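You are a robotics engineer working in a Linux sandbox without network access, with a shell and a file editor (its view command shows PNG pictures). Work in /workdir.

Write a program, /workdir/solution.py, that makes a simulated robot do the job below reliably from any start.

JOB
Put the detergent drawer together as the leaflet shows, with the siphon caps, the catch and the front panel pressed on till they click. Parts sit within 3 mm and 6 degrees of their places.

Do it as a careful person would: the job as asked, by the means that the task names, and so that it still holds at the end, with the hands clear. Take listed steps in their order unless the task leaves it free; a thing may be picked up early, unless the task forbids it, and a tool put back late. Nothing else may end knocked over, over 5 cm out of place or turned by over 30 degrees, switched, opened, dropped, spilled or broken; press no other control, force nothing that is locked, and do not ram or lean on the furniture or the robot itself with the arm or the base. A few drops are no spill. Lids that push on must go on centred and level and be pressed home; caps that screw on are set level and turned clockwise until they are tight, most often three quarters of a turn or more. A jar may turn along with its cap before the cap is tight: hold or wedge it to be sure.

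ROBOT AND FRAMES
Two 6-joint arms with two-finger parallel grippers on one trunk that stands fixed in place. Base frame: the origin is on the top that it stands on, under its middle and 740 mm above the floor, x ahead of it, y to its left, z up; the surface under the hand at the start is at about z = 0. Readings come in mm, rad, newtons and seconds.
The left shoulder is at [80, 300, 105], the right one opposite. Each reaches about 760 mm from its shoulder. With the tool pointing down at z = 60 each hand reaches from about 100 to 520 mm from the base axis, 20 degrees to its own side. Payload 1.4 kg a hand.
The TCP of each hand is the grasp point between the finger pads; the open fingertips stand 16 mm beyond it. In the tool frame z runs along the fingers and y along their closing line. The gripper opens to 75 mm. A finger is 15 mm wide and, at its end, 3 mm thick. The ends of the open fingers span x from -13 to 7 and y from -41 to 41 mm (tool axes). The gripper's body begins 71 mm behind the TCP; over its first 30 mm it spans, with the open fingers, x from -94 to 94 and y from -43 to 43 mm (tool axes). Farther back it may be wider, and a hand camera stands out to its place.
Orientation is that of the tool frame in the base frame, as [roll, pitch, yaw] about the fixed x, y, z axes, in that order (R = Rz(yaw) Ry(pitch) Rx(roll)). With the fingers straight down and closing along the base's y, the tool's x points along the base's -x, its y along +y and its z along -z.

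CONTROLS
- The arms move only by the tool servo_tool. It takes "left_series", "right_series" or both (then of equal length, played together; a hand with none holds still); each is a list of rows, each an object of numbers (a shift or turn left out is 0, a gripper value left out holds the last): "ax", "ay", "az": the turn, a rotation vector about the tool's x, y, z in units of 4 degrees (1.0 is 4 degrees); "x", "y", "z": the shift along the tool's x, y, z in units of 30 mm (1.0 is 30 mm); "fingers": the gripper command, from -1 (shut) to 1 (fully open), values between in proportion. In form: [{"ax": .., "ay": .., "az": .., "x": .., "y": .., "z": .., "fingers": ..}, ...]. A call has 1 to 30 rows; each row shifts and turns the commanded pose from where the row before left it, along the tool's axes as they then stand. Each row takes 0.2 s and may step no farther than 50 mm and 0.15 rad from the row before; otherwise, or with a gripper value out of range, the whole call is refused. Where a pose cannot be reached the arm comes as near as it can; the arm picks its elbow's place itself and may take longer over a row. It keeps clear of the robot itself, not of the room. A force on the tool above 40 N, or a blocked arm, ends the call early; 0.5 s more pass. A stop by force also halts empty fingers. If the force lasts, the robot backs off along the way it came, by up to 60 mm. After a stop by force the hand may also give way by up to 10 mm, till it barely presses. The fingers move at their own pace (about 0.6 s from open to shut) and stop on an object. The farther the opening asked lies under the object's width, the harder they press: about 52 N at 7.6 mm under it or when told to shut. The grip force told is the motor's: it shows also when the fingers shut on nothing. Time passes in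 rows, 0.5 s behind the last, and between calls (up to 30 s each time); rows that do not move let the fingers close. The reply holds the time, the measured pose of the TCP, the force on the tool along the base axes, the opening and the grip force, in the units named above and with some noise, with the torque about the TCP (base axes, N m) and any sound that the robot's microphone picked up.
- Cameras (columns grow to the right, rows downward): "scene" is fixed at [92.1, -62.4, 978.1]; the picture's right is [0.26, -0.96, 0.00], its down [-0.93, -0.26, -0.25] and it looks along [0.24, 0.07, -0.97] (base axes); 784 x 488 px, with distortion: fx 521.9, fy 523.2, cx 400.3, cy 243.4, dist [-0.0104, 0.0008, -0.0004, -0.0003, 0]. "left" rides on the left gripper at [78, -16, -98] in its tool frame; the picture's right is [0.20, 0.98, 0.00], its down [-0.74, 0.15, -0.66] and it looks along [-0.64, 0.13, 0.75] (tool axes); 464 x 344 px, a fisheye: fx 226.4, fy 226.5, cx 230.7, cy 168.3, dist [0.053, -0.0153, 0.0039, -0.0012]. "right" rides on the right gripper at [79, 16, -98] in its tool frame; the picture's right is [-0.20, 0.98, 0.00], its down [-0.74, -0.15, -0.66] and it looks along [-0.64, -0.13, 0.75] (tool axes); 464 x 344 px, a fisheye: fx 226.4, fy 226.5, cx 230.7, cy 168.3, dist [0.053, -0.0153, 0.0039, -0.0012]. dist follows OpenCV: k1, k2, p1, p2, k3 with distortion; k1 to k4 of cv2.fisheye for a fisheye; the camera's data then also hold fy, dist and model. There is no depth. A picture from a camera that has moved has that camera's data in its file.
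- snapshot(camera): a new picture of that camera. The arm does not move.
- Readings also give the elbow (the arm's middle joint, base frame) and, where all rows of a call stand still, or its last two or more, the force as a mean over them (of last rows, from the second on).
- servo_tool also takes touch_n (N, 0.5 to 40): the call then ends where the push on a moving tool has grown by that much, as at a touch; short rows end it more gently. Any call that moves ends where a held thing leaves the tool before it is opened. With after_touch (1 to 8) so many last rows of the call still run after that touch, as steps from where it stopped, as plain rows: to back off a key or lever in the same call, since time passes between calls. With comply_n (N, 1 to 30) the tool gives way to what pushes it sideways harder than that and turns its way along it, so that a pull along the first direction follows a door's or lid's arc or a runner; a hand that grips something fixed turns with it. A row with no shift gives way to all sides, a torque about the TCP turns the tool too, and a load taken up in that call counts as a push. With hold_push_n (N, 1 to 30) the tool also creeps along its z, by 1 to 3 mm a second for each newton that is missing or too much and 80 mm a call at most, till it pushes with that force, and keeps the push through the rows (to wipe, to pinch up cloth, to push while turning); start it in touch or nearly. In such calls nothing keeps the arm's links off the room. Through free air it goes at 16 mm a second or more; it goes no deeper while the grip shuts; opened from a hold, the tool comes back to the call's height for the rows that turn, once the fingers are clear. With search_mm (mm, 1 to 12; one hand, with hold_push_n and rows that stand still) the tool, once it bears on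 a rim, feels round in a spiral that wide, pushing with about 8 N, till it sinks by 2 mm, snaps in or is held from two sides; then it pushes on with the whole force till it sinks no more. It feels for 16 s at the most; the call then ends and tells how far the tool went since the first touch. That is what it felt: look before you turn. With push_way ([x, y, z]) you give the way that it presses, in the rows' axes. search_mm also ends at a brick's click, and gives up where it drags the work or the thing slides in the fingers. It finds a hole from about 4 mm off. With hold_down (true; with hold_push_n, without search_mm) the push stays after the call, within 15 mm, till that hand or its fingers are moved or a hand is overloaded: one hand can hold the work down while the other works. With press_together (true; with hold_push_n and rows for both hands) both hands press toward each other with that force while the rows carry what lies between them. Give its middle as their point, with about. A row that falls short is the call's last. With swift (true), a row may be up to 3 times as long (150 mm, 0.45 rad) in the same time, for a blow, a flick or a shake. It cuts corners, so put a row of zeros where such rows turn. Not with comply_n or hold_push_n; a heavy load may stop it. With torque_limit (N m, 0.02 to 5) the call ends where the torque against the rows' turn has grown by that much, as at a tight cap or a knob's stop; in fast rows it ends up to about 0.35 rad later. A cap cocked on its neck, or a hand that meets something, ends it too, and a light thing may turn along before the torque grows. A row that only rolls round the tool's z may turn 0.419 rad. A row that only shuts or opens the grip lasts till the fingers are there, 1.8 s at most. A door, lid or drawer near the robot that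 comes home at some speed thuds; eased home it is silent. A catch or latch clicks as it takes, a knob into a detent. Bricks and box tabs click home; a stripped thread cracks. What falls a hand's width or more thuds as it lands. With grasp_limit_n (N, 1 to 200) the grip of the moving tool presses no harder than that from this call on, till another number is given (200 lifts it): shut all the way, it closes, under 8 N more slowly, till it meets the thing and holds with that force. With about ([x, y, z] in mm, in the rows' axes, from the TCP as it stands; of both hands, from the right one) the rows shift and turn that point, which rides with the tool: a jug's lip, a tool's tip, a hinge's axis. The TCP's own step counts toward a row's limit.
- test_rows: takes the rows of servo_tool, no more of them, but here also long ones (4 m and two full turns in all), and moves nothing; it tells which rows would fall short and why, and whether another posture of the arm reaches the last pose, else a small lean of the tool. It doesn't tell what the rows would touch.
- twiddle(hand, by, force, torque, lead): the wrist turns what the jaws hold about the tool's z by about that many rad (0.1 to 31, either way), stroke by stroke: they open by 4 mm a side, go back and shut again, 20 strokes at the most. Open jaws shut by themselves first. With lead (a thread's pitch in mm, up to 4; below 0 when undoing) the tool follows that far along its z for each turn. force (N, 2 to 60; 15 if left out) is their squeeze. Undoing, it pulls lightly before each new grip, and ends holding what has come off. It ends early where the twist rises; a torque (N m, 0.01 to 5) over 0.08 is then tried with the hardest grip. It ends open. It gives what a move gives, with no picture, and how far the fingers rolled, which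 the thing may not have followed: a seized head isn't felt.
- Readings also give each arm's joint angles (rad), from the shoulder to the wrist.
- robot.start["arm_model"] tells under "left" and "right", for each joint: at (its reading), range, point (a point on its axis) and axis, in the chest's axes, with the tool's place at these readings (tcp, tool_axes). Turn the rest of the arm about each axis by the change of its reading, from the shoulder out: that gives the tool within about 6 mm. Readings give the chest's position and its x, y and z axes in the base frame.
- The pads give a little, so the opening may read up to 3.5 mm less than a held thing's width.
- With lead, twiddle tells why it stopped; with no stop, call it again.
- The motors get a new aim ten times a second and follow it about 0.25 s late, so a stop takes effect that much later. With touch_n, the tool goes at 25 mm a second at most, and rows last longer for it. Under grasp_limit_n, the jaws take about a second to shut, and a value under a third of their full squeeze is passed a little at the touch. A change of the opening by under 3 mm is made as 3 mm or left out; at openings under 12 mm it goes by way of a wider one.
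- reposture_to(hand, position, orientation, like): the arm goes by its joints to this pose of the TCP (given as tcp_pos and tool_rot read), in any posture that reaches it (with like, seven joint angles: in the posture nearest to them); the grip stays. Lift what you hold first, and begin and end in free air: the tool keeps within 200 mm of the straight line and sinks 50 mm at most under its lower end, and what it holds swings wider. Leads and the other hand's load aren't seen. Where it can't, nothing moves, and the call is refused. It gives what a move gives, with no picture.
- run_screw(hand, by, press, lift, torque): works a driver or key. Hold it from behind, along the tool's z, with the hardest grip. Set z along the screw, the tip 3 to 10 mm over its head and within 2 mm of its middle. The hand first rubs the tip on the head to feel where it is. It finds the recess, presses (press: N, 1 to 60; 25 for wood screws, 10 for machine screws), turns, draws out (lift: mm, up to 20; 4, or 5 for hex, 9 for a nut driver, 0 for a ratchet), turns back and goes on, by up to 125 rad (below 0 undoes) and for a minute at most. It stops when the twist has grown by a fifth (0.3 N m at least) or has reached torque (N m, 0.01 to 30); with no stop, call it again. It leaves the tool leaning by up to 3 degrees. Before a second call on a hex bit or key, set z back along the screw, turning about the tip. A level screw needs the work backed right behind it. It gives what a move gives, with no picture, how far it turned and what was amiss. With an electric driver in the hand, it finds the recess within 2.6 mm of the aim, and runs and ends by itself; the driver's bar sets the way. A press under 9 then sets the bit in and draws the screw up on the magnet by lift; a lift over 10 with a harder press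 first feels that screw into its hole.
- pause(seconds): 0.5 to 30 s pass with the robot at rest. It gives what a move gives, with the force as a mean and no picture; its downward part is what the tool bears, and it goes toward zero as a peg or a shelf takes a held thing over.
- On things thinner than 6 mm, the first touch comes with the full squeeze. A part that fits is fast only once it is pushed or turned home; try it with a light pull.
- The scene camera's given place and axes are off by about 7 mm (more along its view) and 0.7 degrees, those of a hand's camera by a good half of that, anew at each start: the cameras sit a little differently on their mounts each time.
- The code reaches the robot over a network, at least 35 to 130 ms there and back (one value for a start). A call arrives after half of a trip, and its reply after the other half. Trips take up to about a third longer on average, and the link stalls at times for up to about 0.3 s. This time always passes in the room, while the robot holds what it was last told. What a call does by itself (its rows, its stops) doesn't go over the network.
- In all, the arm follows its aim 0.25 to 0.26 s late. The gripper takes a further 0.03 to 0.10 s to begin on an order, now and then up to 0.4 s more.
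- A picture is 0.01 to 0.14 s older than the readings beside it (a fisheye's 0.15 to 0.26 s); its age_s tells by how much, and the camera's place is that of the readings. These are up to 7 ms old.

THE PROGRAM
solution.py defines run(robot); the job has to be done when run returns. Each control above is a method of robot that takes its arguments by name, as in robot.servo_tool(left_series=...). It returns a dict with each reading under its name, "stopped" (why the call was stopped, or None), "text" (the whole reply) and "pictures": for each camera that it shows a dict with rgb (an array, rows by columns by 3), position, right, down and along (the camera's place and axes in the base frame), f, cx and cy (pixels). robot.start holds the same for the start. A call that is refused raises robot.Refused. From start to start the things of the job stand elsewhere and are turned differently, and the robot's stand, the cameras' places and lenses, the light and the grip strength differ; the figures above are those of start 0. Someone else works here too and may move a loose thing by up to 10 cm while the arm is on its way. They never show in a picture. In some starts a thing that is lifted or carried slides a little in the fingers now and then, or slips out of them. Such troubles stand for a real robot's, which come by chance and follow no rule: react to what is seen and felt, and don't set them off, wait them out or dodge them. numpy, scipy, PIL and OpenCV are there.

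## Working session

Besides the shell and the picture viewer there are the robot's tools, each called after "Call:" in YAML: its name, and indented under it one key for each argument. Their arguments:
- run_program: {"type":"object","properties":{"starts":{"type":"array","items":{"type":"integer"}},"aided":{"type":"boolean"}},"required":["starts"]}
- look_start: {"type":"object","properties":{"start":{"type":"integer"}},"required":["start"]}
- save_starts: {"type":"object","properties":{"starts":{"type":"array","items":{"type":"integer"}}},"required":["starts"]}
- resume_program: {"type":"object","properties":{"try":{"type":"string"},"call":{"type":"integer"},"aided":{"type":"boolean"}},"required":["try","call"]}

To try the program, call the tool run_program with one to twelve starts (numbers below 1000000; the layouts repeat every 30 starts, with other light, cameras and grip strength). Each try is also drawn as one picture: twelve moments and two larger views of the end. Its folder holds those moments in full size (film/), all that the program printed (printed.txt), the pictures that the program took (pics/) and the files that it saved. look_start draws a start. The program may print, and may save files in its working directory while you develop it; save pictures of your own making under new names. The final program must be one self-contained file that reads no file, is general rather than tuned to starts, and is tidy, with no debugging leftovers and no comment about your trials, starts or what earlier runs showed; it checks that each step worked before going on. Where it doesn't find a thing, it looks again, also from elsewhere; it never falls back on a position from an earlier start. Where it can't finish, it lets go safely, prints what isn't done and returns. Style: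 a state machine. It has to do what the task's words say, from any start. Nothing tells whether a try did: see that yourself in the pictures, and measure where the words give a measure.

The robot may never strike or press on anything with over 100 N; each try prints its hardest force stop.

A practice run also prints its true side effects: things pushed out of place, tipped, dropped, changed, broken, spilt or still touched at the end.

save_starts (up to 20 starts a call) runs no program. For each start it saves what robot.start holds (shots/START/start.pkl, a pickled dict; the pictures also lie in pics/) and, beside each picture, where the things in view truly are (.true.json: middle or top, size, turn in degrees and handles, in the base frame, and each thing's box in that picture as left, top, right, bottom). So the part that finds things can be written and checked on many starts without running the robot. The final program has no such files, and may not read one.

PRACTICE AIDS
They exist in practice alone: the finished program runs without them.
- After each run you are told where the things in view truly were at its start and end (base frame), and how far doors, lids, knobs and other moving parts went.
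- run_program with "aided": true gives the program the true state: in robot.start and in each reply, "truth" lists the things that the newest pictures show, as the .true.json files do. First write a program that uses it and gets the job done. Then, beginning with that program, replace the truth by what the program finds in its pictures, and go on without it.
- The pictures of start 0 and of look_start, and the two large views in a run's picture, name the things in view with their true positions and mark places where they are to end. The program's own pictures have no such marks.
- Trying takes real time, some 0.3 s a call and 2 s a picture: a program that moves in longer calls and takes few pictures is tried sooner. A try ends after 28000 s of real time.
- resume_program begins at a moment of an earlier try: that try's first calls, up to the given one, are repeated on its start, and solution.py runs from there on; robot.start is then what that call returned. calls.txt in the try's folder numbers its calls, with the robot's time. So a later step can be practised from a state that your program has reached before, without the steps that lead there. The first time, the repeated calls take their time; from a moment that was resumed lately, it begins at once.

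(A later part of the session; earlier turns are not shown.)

Call:
run_program:
  starts: [144,145,146,147,148,149,150,151,152,153,154,155]
  aided: true

```text
start 144: the program ran to its end; ended at 634 s after 378 calls; force stops 0; side effects: none; picture: runs/019_start144/film.png
truly, at the start (base frame, mm): detergent drawer middle [308.0, -7.0, 23.0], turned -85.0 degrees; softener cup middle [192.0, -214.0, 28.0], turned 11.0 degrees; bleach cup middle [542.0, 180.0, 28.0], turned -18.0 degrees; tablet basket middle [398.0, 329.0, 28.0], turned -175.0 degrees; liquid gate middle [398.0, -310.0, 37.0], turned -90.0 degrees; siphon cap middle [255.0, -332.0, 14.0], turned -150.0 degrees; siphon cap middle [495.0, -163.0, 34.0], turned -90.0 degrees; release catch middle [265.0, -165.0, 14.0], turned -77.0 degrees; drawer front panel middle [365.0, 193.0, 15.0], turned -170.0 degrees; detergent drawer leaflet middle [704.0, -52.0, 133.0], turned -89.0 degrees
truly, at the end (base frame, mm): detergent drawer middle [316.0, -15.0, 23.0], turned -86.0 degrees; softener cup middle [257.0, -55.0, 32.0], turned -86.0 degrees; bleach cup middle [345.0, -49.0, 32.0], turned -86.0 degrees; tablet basket middle [239.0, 9.0, 32.0], turned -86.0 degrees; liquid gate middle [379.0, 20.0, 35.0], turned 94.0 degrees; siphon cap middle [345.0, -49.0, 43.0], turned -60.0 degrees; siphon cap middle [257.0, -55.0, 43.0], turned -53.0 degrees; release catch middle [411.0, -45.0, 48.0], turned -87.0 degrees; drawer front panel middle [191.0, -23.0, 36.0], turned -86.0 degrees
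[19 54s] search panel cpu 18
[374 620s] finish second cap cpu 55
[377 634s] plans/taps panel:6/3 catch:1/0 gate:1/0 basket:1/0 bleach:1/0 softener:1/0 first:2/0 second:1/0

start 145: the program crashed; ended at 247 s after 135 calls; force stops 0; side effects: dd catch is still touched; picture: runs/019_start145/film.png
truly, at the start (base frame, mm): detergent drawer middle [352.0, -15.0, 23.0], turned -90.0 degrees; softener cup middle [182.0, -195.0, 28.0], turned -122.0 degrees; bleach cup middle [401.0, 247.0, 28.0], turned 40.0 degrees; tablet basket middle [490.0, 123.0, 28.0], turned -66.0 degrees; liquid gate middle [398.0, -310.0, 37.0], turned -90.0 degrees; siphon cap middle [290.0, -192.0, 34.0], turned -69.0 degrees; siphon cap middle [534.0, -119.0, 34.0], turned -86.0 degrees; release catch middle [423.0, -145.0, 10.0], turned -116.0 degrees; drawer front panel middle [230.0, 155.0, 15.0], turned -31.0 degrees; detergent drawer leaflet middle [686.0, -7.0, 133.0], turned -90.0 degrees
truly, at the end (base frame, mm): detergent drawer middle [358.0, -21.0, 23.0], turned -90.0 degrees; softener cup middle [182.0, -195.0, 28.0], turned -122.0 degrees; bleach cup middle [401.0, 247.0, 28.0], turned 40.0 degrees; tablet basket middle [490.0, 123.0, 28.0], turned -66.0 degrees; liquid gate middle [398.0, -310.0, 37.0], turned -90.0 degrees; siphon cap middle [290.0, -192.0, 34.0], turned -69.0 degrees; siphon cap middle [534.0, -119.0, 34.0], turned -86.0 degrees; release catch middle [451.0, -57.0, 48.0], turned -90.0 degrees; drawer front panel middle [233.0, -22.0, 36.0], turned -90.0 degrees; detergent drawer leaflet middle [686.0, -7.0, 133.0], turned -90.0 degrees
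[135 247s] plans/taps panel:2/3
Traceback (most recent call last):
  File "solution.py", line 2319, in run
    try: _inner_run(_Guarded(robot, globals().get('LIMIT', 600)))
         ~~~~~~~~~~^^^^^^^^^^^^^^^^^^^^^^^^^^^^^^^^^^^^^^^^^^^^^^
  File "solution.py", line 2292, in run
    try: _run(robot)
         ~~~~^^^^^^^
  File "solution.py", line 2296, in _run
    if 'RESUME' not in globals(): return _plain_run(_Logged(robot))
                                         ~~~~~~~~~~^^^^^^^^^^^^^^^^
  File "solution.py", line 2180, in run
    Job(robot).run()
    ~~~~~~~~~~~~~~^^
  File "solution.py", line 1642, in run
    state = state()
  File "solution.py", line 2277, in outer
    r = inner(J)
  File "solution.py", line 2071, in release
    world.look(arm, [part])
    ~~~~~~~~~~^^^^^^^^^^^^^
  File "solution.py", line 2221, in outer
    r = inner(self, *a, **k); after(self, r, *a, **k); return r
  File "solution.py", line 2235, in _look1
    _pk.dump(('belief', dict(arm=arm and arm.hand, only=only and [t.name for t in only], n=_N[0] + 1), _dump(W)), _LOG); return _look0(W, arm, only)
                                                                                                                                ~~~~~~^^^^^^^^^^^^^^
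  File "solution.py", line 1092, in look
    self.trail(self.drawer)
    ~~~~~~~~~~^^^^^^^^^^^^^
  File "solution.py", line 1187, in trail
    sighting = self.sight(thing, T @ pose(None, shift), cov)
  File "solution.py", line 1121, in sight
    return Sighting(self.view, thing.kind.shape, thing.kind.colour, T, cov, up, screens)
  File "solution.py", line 608, in __init__
    outline = Outline(view, shape, colour, T, up, screens)
  File "solution.py", line 516, in __init__
    i = i[view.shows(view.project(apply(T, shape.point[i])))]
          ~~~~~~~~~~^^^^^^^^^^^^^^^^^^^^^^^^^^^^^^^^^^^^^^^^
  File "solution.py", line 470, in shows
    return sample(self.usable, uv[:, None], cv2.INTER_NEAREST)[:, 0] > 0
           ~~~~~~^^^^^^^^^^^^^^^^^^^^^^^^^^^^^^^^^^^^^^^^^^^^^
  File "solution.py", line 414, in sample
    flat = uv.astype(np.float32).reshape(uv.shape[0], -1, 2)
ValueError: cannot reshape array of size 0 into shape (0,newaxis,2)

start 146: the program ran to its end; ended at 691 s after 416 calls; force stops 0; side effects: none; picture: runs/019_start146/film.png
truly, at the start (base frame, mm): detergent drawer middle [247.0, 81.0, 23.0], turned -89.0 degrees; softener cup middle [254.0, -50.0, 28.0], turned 120.0 degrees; bleach cup middle [243.0, 465.0, 28.0], turned -148.0 degrees; tablet basket middle [482.0, 272.0, 28.0], turned 149.0 degrees; liquid gate middle [348.0, -210.0, 37.0], turned -90.0 degrees; siphon cap middle [255.0, -168.0, 14.0], turned -37.0 degrees; siphon cap middle [482.0, -18.0, 14.0], turned 69.0 degrees; release catch middle [352.0, -74.0, 14.0], turned -103.0 degrees; drawer front panel middle [335.0, 287.0, 15.0], turned 32.0 degrees; detergent drawer leaflet middle [642.0, 179.0, 133.0], turned -93.0 degrees
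truly, at the end (base frame, mm): detergent drawer middle [249.0, 85.0, 23.0], turned -89.0 degrees; softener cup middle [188.0, 48.0, 32.0], turned -89.0 degrees; bleach cup middle [275.0, 50.0, 32.0], turned 91.0 degrees; tablet basket middle [172.0, 114.0, 32.0], turned 91.0 degrees; liquid gate middle [313.0, 116.0, 35.0], turned -89.0 degrees; siphon cap middle [188.0, 48.0, 43.0], turned -71.0 degrees; siphon cap middle [275.0, 50.0, 43.0], turned 82.0 degrees; release catch middle [341.0, 50.0, 48.0], turned -89.0 degrees; drawer front panel middle [123.0, 83.0, 36.0], turned -88.0 degrees
[135 240s] push catch cpu 28
[413 682s] finish second cap cpu 63
[415 691s] plans/taps panel:4/3 catch:1/0 gate:1/0 basket:1/0 bleach:1/0 softener:1/0 first:2/1 second:2/0

start 147: the program ran to its end; ended at 727 s after 432 calls; force stops 0; side effects: none; picture: runs/019_start147/film.png
truly, at the start (base frame, mm): detergent drawer middle [360.0, 0.0, 23.0], turned -90.0 degrees; softener cup middle [182.0, -138.0, 28.0], turned -100.0 degrees; bleach cup middle [463.0, 207.0, 28.0], turned 106.0 degrees; tablet basket middle [564.0, 325.0, 28.0], turned -90.0 degrees; liquid gate middle [398.0, -310.0, 37.0], turned -90.0 degrees; siphon cap middle [276.0, -193.0, 34.0], turned -100.0 degrees; siphon cap middle [360.0, -235.0, 14.0], turned -174.0 degrees; release catch middle [371.0, -125.0, 10.0], turned -90.0 degrees; drawer front panel middle [286.0, 171.0, 15.0], turned -14.0 degrees; detergent drawer leaflet middle [617.0, -96.0, 133.0], turned -93.0 degrees
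truly, at the end (base frame, mm): detergent drawer middle [363.0, 7.0, 23.0], turned -87.0 degrees; softener cup middle [304.0, -32.0, 32.0], turned -87.0 degrees; bleach cup middle [392.0, -27.0, 32.0], turned 93.0 degrees; tablet basket middle [286.0, 32.0, 32.0], turned -87.0 degrees; liquid gate middle [427.0, 40.0, 35.0], turned -87.0 degrees; siphon cap middle [304.0, -32.0, 43.0], turned 48.0 degrees; siphon cap middle [392.0, -27.0, 43.0], turned 142.0 degrees; release catch middle [457.0, -24.0, 48.0], turned -86.0 degrees; drawer front panel middle [238.0, 0.0, 36.0], turned -87.0 degrees
[429 718s] finish second cap cpu 74
[431 727s] plans/taps panel:3/3 catch:2/0 gate:1/0 basket:2/0 bleach:1/0 softener:1/0 first:3/0 second:1/0

start 148: the program ran to its end; ended at 712 s after 425 calls; force stops 0; side effects: none; picture: runs/019_start148/film.png
truly, at the start (base frame, mm): detergent drawer middle [369.0, 101.0, 23.0], turned -89.0 degrees; softener cup middle [204.0, -209.0, 28.0], turned 126.0 degrees; bleach cup middle [490.0, -39.0, 28.0], turned -122.0 degrees; tablet basket middle [350.0, 423.0, 28.0], turned 80.0 degrees; liquid gate middle [398.0, -210.0, 37.0], turned -90.0 degrees; siphon cap middle [323.0, -72.0, 34.0], turned -114.0 degrees; siphon cap middle [527.0, -138.0, 14.0], turned -88.0 degrees; release catch middle [402.0, -66.0, 14.0], turned -74.0 degrees; drawer front panel middle [225.0, 272.0, 15.0], turned -1.0 degrees; detergent drawer leaflet middle [709.0, 30.0, 133.0], turned -89.0 degrees
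truly, at the end (base frame, mm): detergent drawer middle [377.0, 98.0, 23.0], turned -89.0 degrees; softener cup middle [317.0, 60.0, 32.0], turned -89.0 degrees; bleach cup middle [404.0, 61.0, 32.0], turned -89.0 degrees; tablet basket middle [299.0, 126.0, 32.0], turned -89.0 degrees; liquid gate middle [442.0, 128.0, 35.0], turned -89.0 degrees; siphon cap middle [317.0, 60.0, 43.0], turned -109.0 degrees; siphon cap middle [404.0, 61.0, 43.0], turned -26.0 degrees; release catch middle [469.0, 63.0, 48.0], turned -89.0 degrees; drawer front panel middle [251.0, 95.0, 36.0], turned -89.0 degrees
[422 699s] finish second cap cpu 78
[424 712s] plans/taps panel:3/3 catch:1/0 gate:1/0 basket:1/0 bleach:1/0 softener:1/0 first:3/0 second:1/4

start 149: the program ran to its end; ended at 612 s after 339 calls; force stops 0; side effects: none; picture: runs/019_start149/film.png
truly, at the start (base frame, mm): detergent drawer middle [353.0, -11.0, 23.0], turned -88.0 degrees; softener cup middle [164.0, -338.0, 28.0], turned 90.0 degrees; bleach cup middle [253.0, 266.0, 28.0], turned -123.0 degrees; tablet basket middle [363.0, 248.0, 28.0], turned -125.0 degrees; liquid gate middle [398.0, -310.0, 37.0], turned -90.0 degrees; siphon cap middle [198.0, -240.0, 34.0], turned -114.0 degrees; siphon cap middle [464.0, -161.0, 34.0], turned -65.0 degrees; release catch middle [372.0, -180.0, 14.0], turned -73.0 degrees; drawer front panel middle [269.0, 121.0, 15.0], turned 4.0 degrees; detergent drawer leaflet middle [619.0, -76.0, 133.0], turned -84.0 degrees
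truly, at the end (base frame, mm): detergent drawer middle [358.0, -14.0, 23.0], turned -88.0 degrees; softener cup middle [298.0, -52.0, 32.0], turned -88.0 degrees; bleach cup middle [386.0, -49.0, 32.0], turned 92.0 degrees; tablet basket middle [281.0, 13.0, 32.0], turned -88.0 degrees; liquid gate middle [422.0, 18.0, 35.0], turned 92.0 degrees; siphon cap middle [386.0, -49.0, 43.0], turned -82.0 degrees; siphon cap middle [298.0, -52.0, 43.0], turned -47.0 degrees; release catch middle [452.0, -47.0, 48.0], turned 92.0 degrees; drawer front panel middle [233.0, -19.0, 36.0], turned -88.0 degrees
[336 602s] finish second cap cpu 59
[338 611s] plans/taps panel:4/3 catch:1/0 gate:1/0 basket:1/0 bleach:1/0 softener:1/0 first:1/0 second:1/0

start 150: the program ran to its end; ended at 636 s after 372 calls; force stops 0; side effects: none; picture: runs/019_start150/film.png
truly, at the start (base frame, mm): detergent drawer middle [278.0, 41.0, 23.0], turned -73.0 degrees; softener cup middle [57.0, -114.0, 28.0], turned -145.0 degrees; bleach cup middle [472.0, -24.0, 28.0], turned -19.0 degrees; tablet basket middle [310.0, 374.0, 28.0], turned 64.0 degrees; liquid gate middle [348.0, -260.0, 37.0], turned -90.0 degrees; siphon cap middle [241.0, -213.0, 34.0], turned -108.0 degrees; siphon cap middle [347.0, -171.0, 14.0], turned -56.0 degrees; release catch middle [316.0, -101.0, 14.0], turned -91.0 degrees; drawer front panel middle [234.0, 243.0, 15.0], turned 159.0 degrees; detergent drawer leaflet middle [654.0, 38.0, 133.0], turned -93.0 degrees
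truly, at the end (base frame, mm): detergent drawer middle [279.0, 43.0, 23.0], turned -73.0 degrees; softener cup middle [230.0, -10.0, 32.0], turned 107.0 degrees; bleach cup middle [315.0, 15.0, 32.0], turned -73.0 degrees; tablet basket middle [197.0, 49.0, 32.0], turned -73.0 degrees; liquid gate middle [333.0, 90.0, 35.0], turned -74.0 degrees; siphon cap middle [230.0, -10.0, 43.0], turned -72.0 degrees; siphon cap middle [266.0, -205.0, 14.0], turned 38.0 degrees; release catch middle [378.0, 34.0, 48.0], turned -73.0 degrees; drawer front panel middle [159.0, 6.0, 36.0], turned -73.0 degrees
halted: left arm: it fell short
[15 45s] recover panel cpu 12
[16 47s] inspect panel cpu 12
halted: left arm: stopped in row 13 (left hand): the held thing left the tool; the commanded pose is now the measured one
[302 500s] recover first cap cpu 44
[302 500s] lose first cap cpu 44
[303 502s] search first cap cpu 44
[305 508s] inspect first cap cpu 47
[307 514s] inspect first cap cpu 50
[309 520s] inspect first cap cpu 52
[311 525s] inspect first cap cpu 55
[313 530s] inspect first cap cpu 58
[315 534s] inspect first cap cpu 60
[317 539s] inspect first cap cpu 63
[319 544s] inspect first cap cpu 66
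[321 550s] inspect first cap cpu 68
[323 555s] inspect first cap cpu 71
[325 560s] inspect first cap cpu 73
[327 565s] inspect first cap cpu 76
[329 570s] inspect first cap cpu 79
[331 576s] give_up first cap cpu 79
[369 625s] finish second cap cpu 82
not done: first cap
[371 636s] plans/taps panel:5/3 catch:1/0 gate:1/0 basket:1/1 bleach:1/0 softener:1/0 second:1/0

start 151: the program ran to its end; ended at 724 s after 431 calls; force stops 0; side effects: none; picture: runs/019_start151/film.png
truly, at the start (base frame, mm): detergent drawer middle [372.0, 3.0, 23.0], turned -93.0 degrees; softener cup middle [132.0, -94.0, 28.0], turned 139.0 degrees; bleach cup middle [442.0, 161.0, 28.0], turned -57.0 degrees; tablet basket middle [549.0, 34.0, 28.0], turned 9.0 degrees; liquid gate middle [398.0, -310.0, 37.0], turned -90.0 degrees; siphon cap middle [333.0, -229.0, 14.0], turned 23.0 degrees; siphon cap middle [541.0, -116.0, 14.0], turned 125.0 degrees; release catch middle [335.0, -110.0, 14.0], turned -61.0 degrees; drawer front panel middle [304.0, 233.0, 15.0], turned 94.0 degrees; detergent drawer leaflet middle [708.0, 37.0, 133.0], turned -88.0 degrees
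truly, at the end (base frame, mm): detergent drawer middle [377.0, 0.0, 23.0], turned -93.0 degrees; softener cup middle [314.0, -33.0, 32.0], turned 87.0 degrees; bleach cup middle [402.0, -37.0, 32.0], turned -93.0 degrees; tablet basket middle [302.0, 34.0, 32.0], turned -93.0 degrees; liquid gate middle [444.0, 27.0, 35.0], turned 87.0 degrees; siphon cap middle [402.0, -37.0, 43.0], turned 81.0 degrees; siphon cap middle [314.0, -33.0, 43.0], turned 136.0 degrees; release catch middle [467.0, -41.0, 48.0], turned -93.0 degrees; drawer front panel middle [252.0, 7.0, 36.0], turned -93.0 degrees
[180 304s] inspect basket cpu 33
[184 314s] inspect basket cpu 34
[427 710s] finish second cap cpu 73
[430 724s] plans/taps panel:3/3 catch:1/0 gate:1/0 basket:3/0 bleach:1/0 softener:1/0 first:2/0 second:3/0

start 152: the program ran to its end; ended at 725 s after 413 calls; force stops 0; side effects: none; picture: runs/019_start152/film.png
truly, at the start (base frame, mm): detergent drawer middle [342.0, 124.0, 23.0], turned -90.0 degrees; softener cup middle [526.0, 73.0, 28.0], turned -152.0 degrees; bleach cup middle [358.0, 366.0, 28.0], turned -31.0 degrees; tablet basket middle [486.0, 383.0, 28.0], turned 35.0 degrees; liquid gate middle [398.0, -160.0, 37.0], turned -90.0 degrees; siphon cap middle [205.0, -109.0, 14.0], turned -62.0 degrees; siphon cap middle [434.0, -57.0, 14.0], turned 10.0 degrees; release catch middle [424.0, 6.0, 10.0], turned 12.0 degrees; drawer front panel middle [224.0, 270.0, 15.0], turned -2.0 degrees; detergent drawer leaflet middle [696.0, 153.0, 133.0], turned -92.0 degrees
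truly, at the end (base frame, mm): detergent drawer middle [350.0, 119.0, 23.0], turned -92.0 degrees; softener cup middle [287.0, 84.0, 32.0], turned 88.0 degrees; bleach cup middle [375.0, 82.0, 32.0], turned -92.0 degrees; tablet basket middle [274.0, 151.0, 32.0], turned 88.0 degrees; liquid gate middle [416.0, 147.0, 35.0], turned -92.0 degrees; siphon cap middle [287.0, 84.0, 43.0], turned -151.0 degrees; siphon cap middle [375.0, 82.0, 43.0], turned -157.0 degrees; release catch middle [440.0, 80.0, 48.0], turned 88.0 degrees; drawer front panel middle [224.0, 123.0, 36.0], turned -92.0 degrees
[372 656s] inspect second cap cpu 65
[410 715s] finish second cap cpu 69
[412 724s] plans/taps panel:3/3 catch:2/0 gate:1/0 basket:1/0 bleach:1/0 softener:1/0 first:2/0 second:3/0

start 153: the program ran to its end; ended at 759 s after 464 calls; force stops 0; side effects: none; picture: runs/019_start153/film.png
truly, at the start (base frame, mm): detergent drawer middle [310.0, 14.0, 23.0], turned -71.0 degrees; softener cup middle [300.0, -149.0, 28.0], turned 117.0 degrees; bleach cup middle [341.0, 259.0, 28.0], turned -72.0 degrees; tablet basket middle [531.0, 207.0, 28.0], turned -55.0 degrees; liquid gate middle [398.0, -310.0, 37.0], turned -90.0 degrees; siphon cap middle [160.0, -153.0, 14.0], turned -93.0 degrees; siphon cap middle [529.0, -91.0, 14.0], turned 30.0 degrees; release catch middle [527.0, -4.0, 14.0], turned -83.0 degrees; drawer front panel middle [246.0, 224.0, 15.0], turned 92.0 degrees; detergent drawer leaflet middle [712.0, -42.0, 133.0], turned -90.0 degrees
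truly, at the end (base frame, mm): detergent drawer middle [346.0, -9.0, 23.0], turned -67.0 degrees; softener cup middle [304.0, -66.0, 32.0], turned 113.0 degrees; bleach cup middle [385.0, -31.0, 32.0], turned -67.0 degrees; tablet basket middle [265.0, -12.0, 32.0], turned 113.0 degrees; liquid gate middle [394.0, 44.0, 35.0], turned 113.0 degrees; siphon cap middle [304.0, -66.0, 43.0], turned -97.0 degrees; siphon cap middle [385.0, -31.0, 43.0], turned -96.0 degrees; release catch middle [445.0, -6.0, 48.0], turned -67.0 degrees; drawer front panel middle [231.0, -58.0, 36.0], turned -67.0 degrees
[461 746s] finish second cap cpu 66
[463 759s] plans/taps panel:3/7 catch:1/0 gate:1/0 basket:4/0 bleach:1/0 softener:1/0 first:2/0 second:2/0

start 154: the program ran to its end; ended at 732 s after 440 calls; force stops 0; side effects: none; picture: runs/019_start154/film.png
truly, at the start (base frame, mm): detergent drawer middle [347.0, 60.0, 23.0], turned -98.0 degrees; softener cup middle [161.0, -123.0, 28.0], turned -139.0 degrees; bleach cup middle [464.0, 238.0, 28.0], turned -18.0 degrees; tablet basket middle [556.0, 384.0, 28.0], turned -63.0 degrees; liquid gate middle [398.0, -210.0, 37.0], turned -90.0 degrees; siphon cap middle [323.0, -177.0, 14.0], turned -158.0 degrees; siphon cap middle [463.0, -141.0, 34.0], turned -79.0 degrees; release catch middle [510.0, -20.0, 10.0], turned -162.0 degrees; drawer front panel middle [266.0, 211.0, 15.0], turned 6.0 degrees; detergent drawer leaflet middle [670.0, 53.0, 133.0], turned -83.0 degrees
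truly, at the end (base frame, mm): detergent drawer middle [348.0, 63.0, 23.0], turned -98.0 degrees; softener cup middle [282.0, 36.0, 32.0], turned -98.0 degrees; bleach cup middle [369.0, 24.0, 32.0], turned -98.0 degrees; tablet basket middle [276.0, 103.0, 32.0], turned -98.0 degrees; liquid gate middle [416.0, 84.0, 35.0], turned -98.0 degrees; siphon cap middle [282.0, 36.0, 43.0], turned -145.0 degrees; siphon cap middle [369.0, 24.0, 43.0], turned -56.0 degrees; release catch middle [434.0, 14.0, 48.0], turned 82.0 degrees; drawer front panel middle [223.0, 81.0, 36.0], turned -98.0 degrees
[374 626s] inspect second cap cpu 54
[402 672s] inspect second cap cpu 61
[437 724s] finish second cap cpu 65
[439 732s] plans/taps panel:3/3 catch:3/0 gate:1/0 basket:1/1 bleach:1/0 softener:1/0 first:1/0 second:4/0

start 155: the program ran to its end; ended at 598 s after 351 calls; force stops 0; side effects: none; picture: runs/019_start155/film.png
truly, at the start (base frame, mm): detergent drawer middle [282.0, 110.0, 23.0], turned -90.0 degrees; softener cup middle [127.0, -23.0, 28.0], turned -55.0 degrees; bleach cup middle [338.0, 489.0, 28.0], turned 89.0 degrees; tablet basket middle [423.0, 389.0, 28.0], turned -176.0 degrees; liquid gate middle [348.0, -210.0, 37.0], turned -90.0 degrees; siphon cap middle [159.0, -104.0, 34.0], turned -115.0 degrees; siphon cap middle [276.0, -112.0, 34.0], turned -58.0 degrees; release catch middle [332.0, -90.0, 14.0], turned -70.0 degrees; drawer front panel middle [321.0, 316.0, 15.0], turned 75.0 degrees; detergent drawer leaflet middle [588.0, 32.0, 133.0], turned -85.0 degrees
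truly, at the end (base frame, mm): detergent drawer middle [288.0, 109.0, 23.0], turned -89.0 degrees; softener cup middle [227.0, 72.0, 32.0], turned 91.0 degrees; bleach cup middle [315.0, 74.0, 32.0], turned -89.0 degrees; tablet basket middle [210.0, 138.0, 32.0], turned -89.0 degrees; liquid gate middle [352.0, 140.0, 35.0], turned -89.0 degrees; siphon cap middle [315.0, 74.0, 43.0], turned 67.0 degrees; siphon cap middle [227.0, 72.0, 43.0], turned 93.0 degrees; release catch middle [380.0, 74.0, 48.0], turned 91.0 degrees; drawer front panel middle [162.0, 107.0, 36.0], turned -89.0 degrees
[347 585s] finish second cap cpu 51
[350 598s] plans/taps panel:3/3 catch:1/1 gate:1/0 basket:1/0 bleach:1/0 softener:1/0 first:1/0 second:1/0
```

```bash
cd /workdir; cat src/f_belief.py
```

```text
# ---------------------------------------------------------------- what is where

STATES = 132
DRIFT = 0.005  # rad by which a joint's reading is off, beyond its steady error
LINKS = [Shape([drum(0, 36, length, 36)], 50) for length in (UPPER_ARM, 252, WRIST)]


class Belief:
    """One Kalman filter over the arms' reading errors and the poses of the cameras and the things."""

    def __init__(self):
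        self.cov = np.zeros((STATES, STATES))
        self.members, self.used = [], 0

    def join(self, member, count):
        self.members.append(member)
        self.used += count
        return slice(self.used - count, self.used)

    def transform(self, rows, slopes):
        """Replaces some states by sums of all."""
        self.cov[rows] = slopes @ self.cov
        self.cov[:, rows] = self.cov @ slopes.T

    def update(self, slopes, information, pull):
        """Takes in a measurement of slopes @ state, given as its information and information times residual."""
        gain = self.cov @ slopes.T @ np.linalg.inv(np.eye(len(slopes)) + information @ slopes @ self.cov @ slopes.T)
        step = gain @ pull
        self.cov -= gain @ information @ slopes @ self.cov
        self.cov = (self.cov + self.cov.T) / 2
        for member in self.members:
            member.correct(step[member.rows])


class Frame:
    """An uncertain pose within another frame."""

    def __init__(self, belief, parent, place, cov):
        self.belief, self.rows = belief, belief.join(self, 6)
        self.put(parent, place, cov)

    def put(self, parent, place, cov):
        self.parent, self.pose = parent, place
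        self.belief.cov[self.rows] = self.belief.cov[:, self.rows] = 0
        self.loosen(cov)

    def move_to(self, parent):
        """Hands the frame over to another parent, where it is."""
        self.pose, slopes = self.within(parent) if parent else (self.world(), self.motion())
        self.parent = parent
        self.belief.transform(self.rows, slopes)

    def loosen(self, cov):
        self.belief.cov[self.rows, self.rows] += cov

    def correct(self, step):
        self.pose = self.pose @ nudge(step)

    def world(self):
        return self.parent.world() @ self.pose if self.parent else self.pose

    def motion(self):
        """How the frame moves, in its own axes, with the filter's states."""
        slopes = adjoint(inv(self.pose)) @ self.parent.motion() if self.parent else np.zeros((6, STATES))
        slopes[:, self.rows] += np.eye(6)
        return slopes

    def within(self, other):
        """The pose in another frame, and how that moves with the states."""
        T = inv(other.world()) @ self.world()
        return T, self.motion() - adjoint(inv(T)) @ other.motion()


class Arm(Drive):
    """An arm whose true joint angles are its readings plus a steady and a drifting error."""

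    def __init__(self, robot, hand, belief):
        self.belief, self.rows = belief, belief.join(self, 12)
        self.errors, self.shunned = np.zeros(12), []
        belief.cov[self.rows, self.rows] = np.diag(np.r_[[0.03] * 6, [DRIFT] * 6] ** 2)
        self.tool = Frame(belief, self, np.eye(4), spread(1.5, 0.4))
        self.camera = Frame(belief, self.tool, drawn_mount(hand), spread(4, 0.4))
        super().__init__(robot, hand)

    def take(self, reply):
        before = self.q
        super().take(reply)
        kept = np.exp(-np.linalg.norm(self.q - before) / 1.5 - 0.03)
        rows = slice(self.rows.start + 6, self.rows.stop)
        self.errors[6:] *= kept
        self.belief.cov[rows] *= kept
        self.belief.cov[:, rows] *= kept
        self.belief.cov[rows, rows] += np.eye(6) * DRIFT ** 2 * (1 - kept ** 2)

    def correct(self, step):
        self.errors += step

    def error(self):
        return self.errors[:6] + self.errors[6:]

    def world(self):
        return forward(self.hand, self.q + self.error())

    def motion(self):
        slopes = np.zeros((6, STATES))
        slopes[:, self.rows] = np.tile(jacobian(self.hand, self.q + self.error()), 2)
        return slopes

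    def joints_for(self, T):
        """The readings at which the tool truly has these poses."""
        return inverse(self.hand, T @ inv(self.tool.pose)) - self.error()

    def tool_at(self, q):
        return forward(self.hand, q + self.error()) @ self.tool.pose

    def run_up(self, T):
        """Joint steps over which the tool comes down to this pose, each long enough to take up the gears' slack."""
        q = self.joints_for(T)
        for height in (8, 12, 16, 20):
            down = (self.joints_for(shifted(T, -4 * EZ)) - q) * height / 4
            steps = np.where(down < 0, -1, 1) * np.maximum(np.abs(down), RUN_UP)
            if self.tool_at(q - steps)[2, 3] > T[2, 3] + 6:
                break
        return steps

    def screens(self, margin):
        """The arm's shapes, with their poses and margins, as they hide things from a camera."""
        places = chain(self.hand, self.q + self.error())[1]
        links = [pose(Rotation.align_vectors([unit(b - a)], [EZ])[0].as_matrix(), a) for a, b in zip(places, places[1:])]
        return [(gripper(round(self.width)), self.tool.world(), margin)] + [(s, T, 4) for s, T in zip(LINKS, links)]


class Thing(Frame):
    """A part, or something else on the table. Its parent is what it stands in or is held by."""

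    def __init__(self, belief, name, kind):
        super().__init__(belief, None, np.eye(4), 0)
        self.name, self.kind = name, kind
        self.known = self.fitted = self.handled = self.oriented = False
        self.score = self.look = 0

    def middle(self):
        return apply(self.world(), self.kind.shape.middle)

    def lay(self, place, mm, degrees, perched=False):
        """Takes it to rest at this pose."""
        self.put(None, place, on_table(place, self.kind, mm, degrees, perched))
        self.known, self.oriented = True, self.kind is not CATCH

    def turn_over(self, S):
        """Describes it anew after a turn that leaves it the same."""
        slopes = np.zeros((6, STATES))
        slopes[:, self.rows] = adjoint(inv(S))
        self.pose = self.pose @ S
        self.belief.transform(self.rows, slopes)

    def rides_on(self, other):
        return self.parent is other or isinstance(self.parent, Thing) and self.parent.rides_on(other)

    def held(self):
        return self.parent is not None and not isinstance(self.parent, Thing)

    def slide(self, mm, degrees):
        """Covariance of a slide: in the fingers, in its seat or on the table."""
        if self.held():
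            A = adjoint(inv(self.pose) @ pose(None, PAD))
            return A @ spread(mm * np.array([1, 0.1, 1]), degrees * np.array([0.3, 1, 0.3])) @ A.T
        return spread(mm, degrees) if self.parent else on_table(self.world(), self.kind, mm, degrees)

    def unsettle(self, mm, degrees):
        self.loosen(self.slide(mm, degrees))

    def pinch(self, arm, grasp):
        """Takes it into the fingers, which centre it and turn it to their faces."""
        self.move_to(arm.tool)
        point, normal = apply(grasp, PAD), self.pose[:3, :3] @ grasp[:3, 1]
        squared = pose(Rotation.align_vectors([EY], [normal])[0].as_matrix() @ self.pose[:3, :3])
        self.pose = shifted(squared, apply(self.pose, point) * [1, 0, 1] - apply(squared, point))
        A = adjoint(inv(self.pose) @ pose(None, PAD))
        slopes = np.zeros((6, STATES))
        slopes[:, self.rows] = A @ np.diag([1, 0, 1, 0, 1, 0]) @ np.linalg.inv(A)
        self.belief.transform(self.rows, slopes)
        self.loosen(A @ spread([0.7, 0.4, 0.7], [1, 1.5, 1]) @ A.T)
        self.handled, self.fitted, arm.clicked = True, False, False


def on_table(T, kind, mm, degrees, perched=False):
    """Covariance of a pose that may slide and turn on the table; perched on something, it may also rise and tilt."""
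    A = adjoint(inv(T) @ pose(None, apply(T, kind.shape.middle)))
    rise, tilt = (8, 450 / kind.shape.radius) if perched else (0.2, 0.1)
    return A @ spread([mm, mm, rise], [tilt, tilt, degrees]) @ A.T


def apart(kind, a, b):
    """How far the corners of a thing lie apart at two poses, at its best turn."""
    return min(np.linalg.norm(apply(a @ S, kind.surface) - apply(b, kind.surface), axis=1).max() for S in kind.turns)


def nearest_rest(kind, T, rests):
    """Of some ways to rest on the table, the one nearest to a pose."""
    return max(rests, key=lambda rest: max(rest[2, :3] @ (T @ S)[2, :3] for S in kind.turns))


def nearest_turn(kind, T, wanted):
    """The turn that leaves a thing the same and brings its pose nearest to the wanted one."""
    return max(kind.turns, key=lambda S: np.trace((T @ S)[:3, :3].T @ wanted[:3, :3]))


def levelled(kind, T, rest):
    """The pose on the table nearest to this one in which a thing rests like that."""
    rest = max((rest @ S for S in kind.turns), key=lambda turned: turned[2, :3] @ T[2, :3])
    M = T[:3, :3] @ rest[:3, :3].T
    flat = pose(turn(np.arctan2(M[1, 0] - M[0, 1], M[0, 0] + M[1, 1]) * EZ)) @ rest
    return shifted(flat, (apply(T, kind.shape.middle) - apply(flat, kind.shape.middle)) * [1, 1, 0])


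def misjudgement(shape, T):
    """Covariance of the errors that all edges share when a camera has a shape at this pose."""
    ray = shape.middle - inv(T)[:3, 3]
    mm = 0.001 * np.linalg.norm(ray) * (1 + shape.rounding.max() / 2)
    depth = np.r_[0.001 * ray * np.linalg.norm(ray) / shape.radius, 0, 0, 0]
    A = adjoint(pose(None, shape.middle))
    return A @ (spread(mm, mm / shape.levers / DEG) + np.outer(depth, depth)) @ A.T


def passing(kind):
    """The share of its edges that a thing has to match."""
    return 0.45 if kind in (DRAWER, STAND) else 0.5


class World:
    """The things on the table, found and followed in the cameras' pictures."""

    def __init__(self, robot):
        self.robot, self.belief = robot, Belief()
        self.arms = [Arm(robot, hand, self.belief) for hand in HANDS]
        self.arms[0].other, self.arms[1].other = self.arms[::-1]
        self.guise = Frame(self.belief, None, np.eye(4), 0)
        self.overhead = Frame(self.belief, None, View(robot.start["pictures"]["scene"]).told, spread(8, 0.7))
        kinds = {"drawer": DRAWER, "leaflet": LEAFLET, "panel": PANEL, "softener cup": SOFTENER, "bleach cup": BLEACH,
                 "basket": BASKET, "catch": CATCH, "stand": STAND, "gate": GATE, "first cap": CAP, "second cap": CAP}
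        self.things = {name: Thing(self.belief, name, kind) for name, kind in kinds.items()}
        self.drawer, self.stand, self.gate = (self.things[name] for name in ("drawer", "stand", "gate"))
        self.gate.put(self.stand, SLOT, spread([3, 1, 0.3], [3, 0.3, 1]))
        self.gate.oriented = True
        self.looks = 0
        for arm in self.arms:
            self.view = View(robot.start["pictures"][arm.hand])
            self.see_fingers(arm)

    def known(self, but=None):
        return [t for t in self.things.values() if t.known and t is not but]

    def pinch(self, thing, arm, grasp):
        """Gives a thing to an arm. Its camera will always misjudge it in the same way: that is the thing's guise."""
        thing.pinch(arm, grasp)
        self.guise.put(thing, np.eye(4), misjudgement(thing.kind.shape, thing.within(arm.camera)[0]))

    def load(self, arm):
        """Points on what an arm holds, in the tool's frame."""
        return next((apply(t.pose, t.kind.surface) for t in self.things.values() if t.parent is arm.tool), None)

    def look(self, arm=None, only=None):
        """Takes a picture and brings the belief up to date, on all things or only on the drawer and these."""
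        name = arm.hand if arm else "scene"
        self.view = View(self.robot.snapshot(camera=name)["pictures"][name])
        self.camera = arm.camera if arm else self.overhead
        self.looks += 1
        things = [t for t in self.things.values() if t is not self.drawer and (only is None or t in only)]
        eye = self.camera.world()[:3, 3]
        order = sorted(things, key=lambda t: np.linalg.norm(t.middle() - eye) / t.kind.shape.radius * (1 + 9 * (t.kind is LEAFLET)))
        if not self.drawer.known:
            self.seek(self.drawer)
        elif not self.follow(self.drawer):
            self.trail(self.drawer)
        missed = [t for t in order if t.known and not self.follow(t)]
        for thing in things:
            lost = not thing.known or thing in missed and not self.follow(thing)
            if lost and thing.parent in (None, self.stand) and self.steady():
                self.seek(thing)

    def seen(self, thing):
        return thing.known and thing.look == self.looks

    def steady(self):
        """Whether the camera's pose beside the drawer is known well."""
        slopes = self.camera.within(self.drawer)[1][3:]
        return self.drawer.known and np.trace(slopes @ self.belief.cov @ slopes.T) < (2.5 * DEG) ** 2

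    def screens(self, thing, place):
        """All that may hide a thing at this pose: shapes, their poses and margins."""
        shapes = [s for arm in self.arms for s in arm.screens(0.3 if thing.parent is arm.tool else 1.5)]
        for other in self.things.values():
            if other.rides_on(thing):
                shapes.append((other.kind.shape, place @ inv(thing.world()) @ other.world(), 0.3))
            elif other.known and other is not thing:
                shapes.append((other.kind.shape, other.world(), 0.3 if thing.rides_on(other) else 0.8))
        return shapes

    def sight(self, thing, T, cov):
        camera = self.camera.world()
        up = unit([0, -0.88, 0.47]) if thing.kind is LEAFLET else (camera @ T)[2, :3] * (thing.kind is not PANEL or not thing.held())
        screens = [(shape, inv(camera) @ place, margin) for shape, place, margin in self.screens(thing, camera @ T)]
        return Sighting(self.view, thing.kind.shape, thing.kind.colour, T, cov, up, screens)

    def fuse(self, sighting, frame, camera, shape, suspect):
        """Takes a sighting into the filter. If it is far off, the suspect has slid; without one it is left out."""
        T, slopes = frame.within(camera)
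        damping = np.linalg.inv(np.eye(6) + sighting.information @ misjudgement(shape, T) * (0.2 if frame is self.guise else 1))
        information = damping @ sighting.information
        pull = damping @ (sighting.pull + sighting.information @ offset(inv(T) @ sighting.pose))
        if shape is CAP.shape:
            information[5] = information[:, 5] = pull[5] = 0
        expected = information + information @ slopes @ self.belief.cov @ slopes.T @ information
        self.surprise = pull @ np.linalg.solve(expected + 1e-6 * np.diag(np.diag(expected)) + 1e-9 * np.eye(6), pull)
        if self.surprise > 30 and suspect:
            move = offset(inv(T) @ sighting.pose)
            degrees = np.linalg.norm(move[3:]) / DEG * (suspect.kind.shape is shape)
            suspect.unsettle(max(np.linalg.norm(move[:3]), 3), max(degrees, 100 / suspect.kind.shape.radius))
        elif self.surprise > 60:
            return False
        self.belief.update(slopes, information, pull)
        return True

    def see_fingers(self, arm):
        T, slopes = arm.tool.within(arm.camera)
        shape = finger_ends(OPEN + 1.3)
        sighting = Sighting(self.view, shape, DARK, T, slopes @ self.belief.cov @ slopes.T + spread(0.3, 0.01), -EZ)
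        if sighting.score > 0.4:
            self.fuse(sighting, arm.tool, arm.camera, shape, None)

    def follow(self, thing):
        """Fits a thing near where it is thought to be; false if the picture should show it there but doesn't."""
        own = thing.held() and thing.parent is self.camera.parent
        frame, shape = self.guise if own else thing, thing.kind.shape
        T, slopes = frame.within(self.camera)
        distance = np.linalg.norm(apply(T, shape.middle))
        if self.seen(thing) or shape.radius / distance * self.view.focal[0] < 7:
            return True
        cov = slopes @ self.belief.cov @ slopes.T
        if thing is not self.drawer and not thing.held() and not self.steady():
            return True
        sighting = self.sight(thing, T, cov * 1.5 + spread(0.2, 0.2))
        if sighting.length < 40 or sighting.seen < 0.2:
            return True
        if thing is self.drawer:
            doubtful, slide, better = 0.8, thing.slide(10, 3), sighting.score + 0.08
        else:
            doubtful = 0 if thing.fitted or not (thing.parent or thing.handled) else 0.42 if own else 0.7
            slide, better = thing.slide(max(shape.radius / 12, 4), 6), max(sighting.score + 0.12, 0.58)
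        if sighting.score < doubtful:
            wider = self.sight(thing, T, cov * 1.5 + spread(0.2, 0.2) + slide)
            sighting = wider if wider.score > better else sighting
        thing.score = sighting.score
        if thing.fitted:
            suspect = self.drawer if sighting.score > 0.7 else None
        else:
            suspect = thing if sighting.score > 0.58 or not thing.handled else None
        needed = 0.7 if own and thing.kind is PANEL else passing(thing.kind)
        if sighting.score > needed and self.fuse(sighting, frame, self.camera, shape, suspect):
            thing.look = self.looks
        return self.seen(thing) or sighting.seen < (0.3 if thing is self.drawer else 0.4)

    def trail(self, thing):
        """Looks for a thing by its edges alone, farther and farther round the place where it was."""
        T, slopes = thing.within(self.camera)
        cov = slopes @ self.belief.cov @ slopes.T + on_table(thing.world(), thing.kind, 10, 3)
        best = None
        for shift in sorted(grid(range(-100, 101, 25), range(-100, 101, 25), [0]), key=np.linalg.norm)[1:61]:
            sighting = self.sight(thing, T @ pose(None, shift), cov)
            if sighting.seen > 0.25 and sighting.score > (best.score if best else max(0.55, thing.score + 0.2)):
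                best = sighting
                if best.score > 0.7:
                    break
        if best:
            thing.lay(levelled(thing.kind, self.camera.world() @ best.pose, thing.kind.rests[0]), 60, 20)
            self.fuse(best, thing, self.camera, thing.kind.shape, thing)
            thing.score, thing.look = best.score, self.looks

    def uncovered(self, thing):
        """The pixels in which a thing may be sought: not the robot's, the leaflet's, or those of its like."""
        view, camera = self.view, self.camera.world()
        uv = np.stack(np.meshgrid(*[np.arange(1.5, n, 4) for n in view.light.shape[::-1]]), -1)
        rays = view.rays(uv).reshape(-1, 3) @ camera[:3, :3].T
        ends = camera[:3, 3] + rays * (camera[2, 3] / np.maximum(-rays[:, 2], 0.05))[:, None]
        free = np.ones(len(ends), bool)
        covers = [s for arm in self.arms for s in arm.screens(3)]
        covers += [(t.kind.shape.hull, t.world(), 8 if t.kind is LEAFLET else 3) for t in self.known(thing)
                   if (t.kind.colour == thing.kind.colour or t.kind is LEAFLET) and not t.rides_on(thing)]
        for shape, T, margin in covers:
            free &= ~shape.hides(apply(inv(T), camera[:3, 3]), apply(inv(T), ends), margin)
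        free = cv2.resize(free.reshape(uv.shape[:2]).astype(np.float32), view.light.shape[::-1]) > 0.5
        if thing.kind.colour in (BROWN, None):
            free &= cv2.dilate(view.share(BLUE), np.ones((3, 3), np.uint8)) < 0.5
        return (free * view.usable).astype(np.float32)

    def ground(self, uv, height):
        """Where the rays through pixels meet a level."""
        camera = self.camera.world()
        rays = self.view.rays(uv) @ camera[:3, :3].T
        return camera[:3, 3] + rays * ((camera[2, 3] - height) / np.maximum(-rays[..., 2], 0.05))[..., None]

    def seeds(self, kind, share):
        """Places on the table where the picture has much of a colour."""
        if kind is LEAFLET:
            return grid(range(430, 680, 60), range(-420, 321, 60), [0])
        rows, columns = np.nonzero(cv2.erode((share > 0.5).astype(np.uint8), np.ones((3, 3), np.uint8)))
        places = self.ground(np.c_[columns, rows], kind.shape.middle[2]) * [1, 1, 0]
        front, side = (560, 560) if kind is DRAWER else (680, 760)
        places = places[(places[:, 0] > -20) & (places[:, 0] < front) & (np.abs(places[:, 1]) < side)]
        seeds = []
        while len(places) > 8 and len(seeds) < 12:
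            near = np.linalg.norm(places[::len(places) // 100 + 1, None, :2] - places[:, :2], axis=2) < kind.shape.radius * 0.8
            seeds.append(places[near[near.sum(1).argmax()]].mean(0))
            places = places[np.linalg.norm(places - seeds[-1], axis=1) > kind.shape.radius * 0.8]
        return seeds

    def perches(self, kind, seeds):
        """Places in and on the drawer that the camera could take for these on the table."""
        eye = self.camera.world()[:3, 3] - kind.shape.middle[2] * EZ
        places = [seed + (eye - seed) * level / eye[2] for seed in seeds for level in (FLOOR, RIM / 2, RIM)]
        return [p for p in places if DRAWER.shape.hull.distance(apply(inv(self.drawer.world()), p)) < 5]

    def guesses(self, thing, share, free):
        """Poses at which a thing's silhouette suits the picture, the best first, each with the number of its rest."""
        kind, view, back = thing.kind, self.view, inv(self.camera.world())
        found, seeds, rests = [], self.seeds(kind, share * free), kind.rests[:kind.usual]
        if thing.handled and kind is not PANEL:
            seeds, rests = seeds + self.perches(kind, seeds), kind.rests
        for seed, (number, rest) in itertools.product(seeds, enumerate(rests)):
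            upright = abs(rest[2, 2]) > 0.9
            period = 15 if kind is CAP and upright else 180 if upright and len(kind.turns) > 1 else 360
            for yaw in (-97, -90, -83) if kind is LEAFLET else range(0, period, 15):
                T = pose(about(EZ, yaw), seed) @ rest
                middle = apply(T, kind.shape.middle)
                local = apply(back, middle)
                size = kind.shape.radius / np.linalg.norm(local) * view.focal[0]
                if 7 < size < 260 and local[2] > 0.3 * np.linalg.norm(local):
                    score, shift = contrast(view, kind, back @ T, share, free, int(min(size * 0.6, 14 if kind is LEAFLET else 40)))
                    if score > 0.3:
                        found.append((score, shifted(T, self.ground(view.project(local) + shift, middle[2]) - middle), number))
        best = []
        for score, T, number in sorted(found, key=lambda f: -f[0])[:60 + 100 * thing.handled]:
            same = (n == number and apart(kind, T, other) < min(0.6 * kind.shape.radius, 18 + 100 * (kind.colour is None))
                    for _, other, n in best)
            if len(best) < 8 + 8 * thing.handled and (not best or score > 0.7 * best[0][0]) and not any(same):
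                best.append((score, T, number))
        return best

    def seek(self, thing):
        """Looks for a thing anywhere in the picture."""
        kind, camera = thing.kind, self.camera
        if thing.parent is self.stand and not thing.handled:
            thing.known = self.stand.known
            return thing.known and self.follow(thing)
        if kind is CAP and not (self.gate.known or self.gate.handled):
            return
        share, free = self.view.share(kind.colour), self.uncovered(thing)
        results = []
        for score, T, number in self.guesses(thing, share, free):
            guess, perched = inv(camera.world()) @ T, T[2, 3] > kind.rests[number][2, 3] + 1
            slopes = adjoint(inv(guess)) @ camera.motion()
            loose = on_table(T, kind, 20, 4) if kind is LEAFLET else on_table(T, kind, 2 + 0.05 * kind.shape.radius, 6, perched)
            sighting = self.sight(thing, guess, loose + slopes @ self.belief.cov @ slopes.T * (0.05 if self.steady() else 0.5))
            score = contrast(self.view, kind, sighting.pose, share, free, 0)[0]
            if sighting.score > passing(kind) and sighting.seen > 0.5 and score > (0.3 if kind in (DRAWER, LEAFLET) else 0.55):
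                results.append((sighting.score + score - 0.12 * (number >= kind.usual) - 0.06 * perched, number, perched, sighting))
                if kind is DRAWER and sighting.score > 0.7:
                    break
        if results:
            _, number, perched, sighting = max(results, key=lambda r: r[0])
            before, T = thing.world(), camera.world() @ sighting.pose
            thing.lay(T if perched else levelled(kind, T, kind.rests[number]), 60, 20, perched)
            self.fuse(sighting, thing, camera, kind.shape, thing)
            thing.turn_over(nearest_turn(kind, thing.world(), before))
            thing.score, thing.look = sighting.score, self.looks
        elif thing.known and kind is not LEAFLET:
            thing.known = contrast(self.view, kind, thing.within(camera)[0], share, free, 3)[0] > 0.25
```

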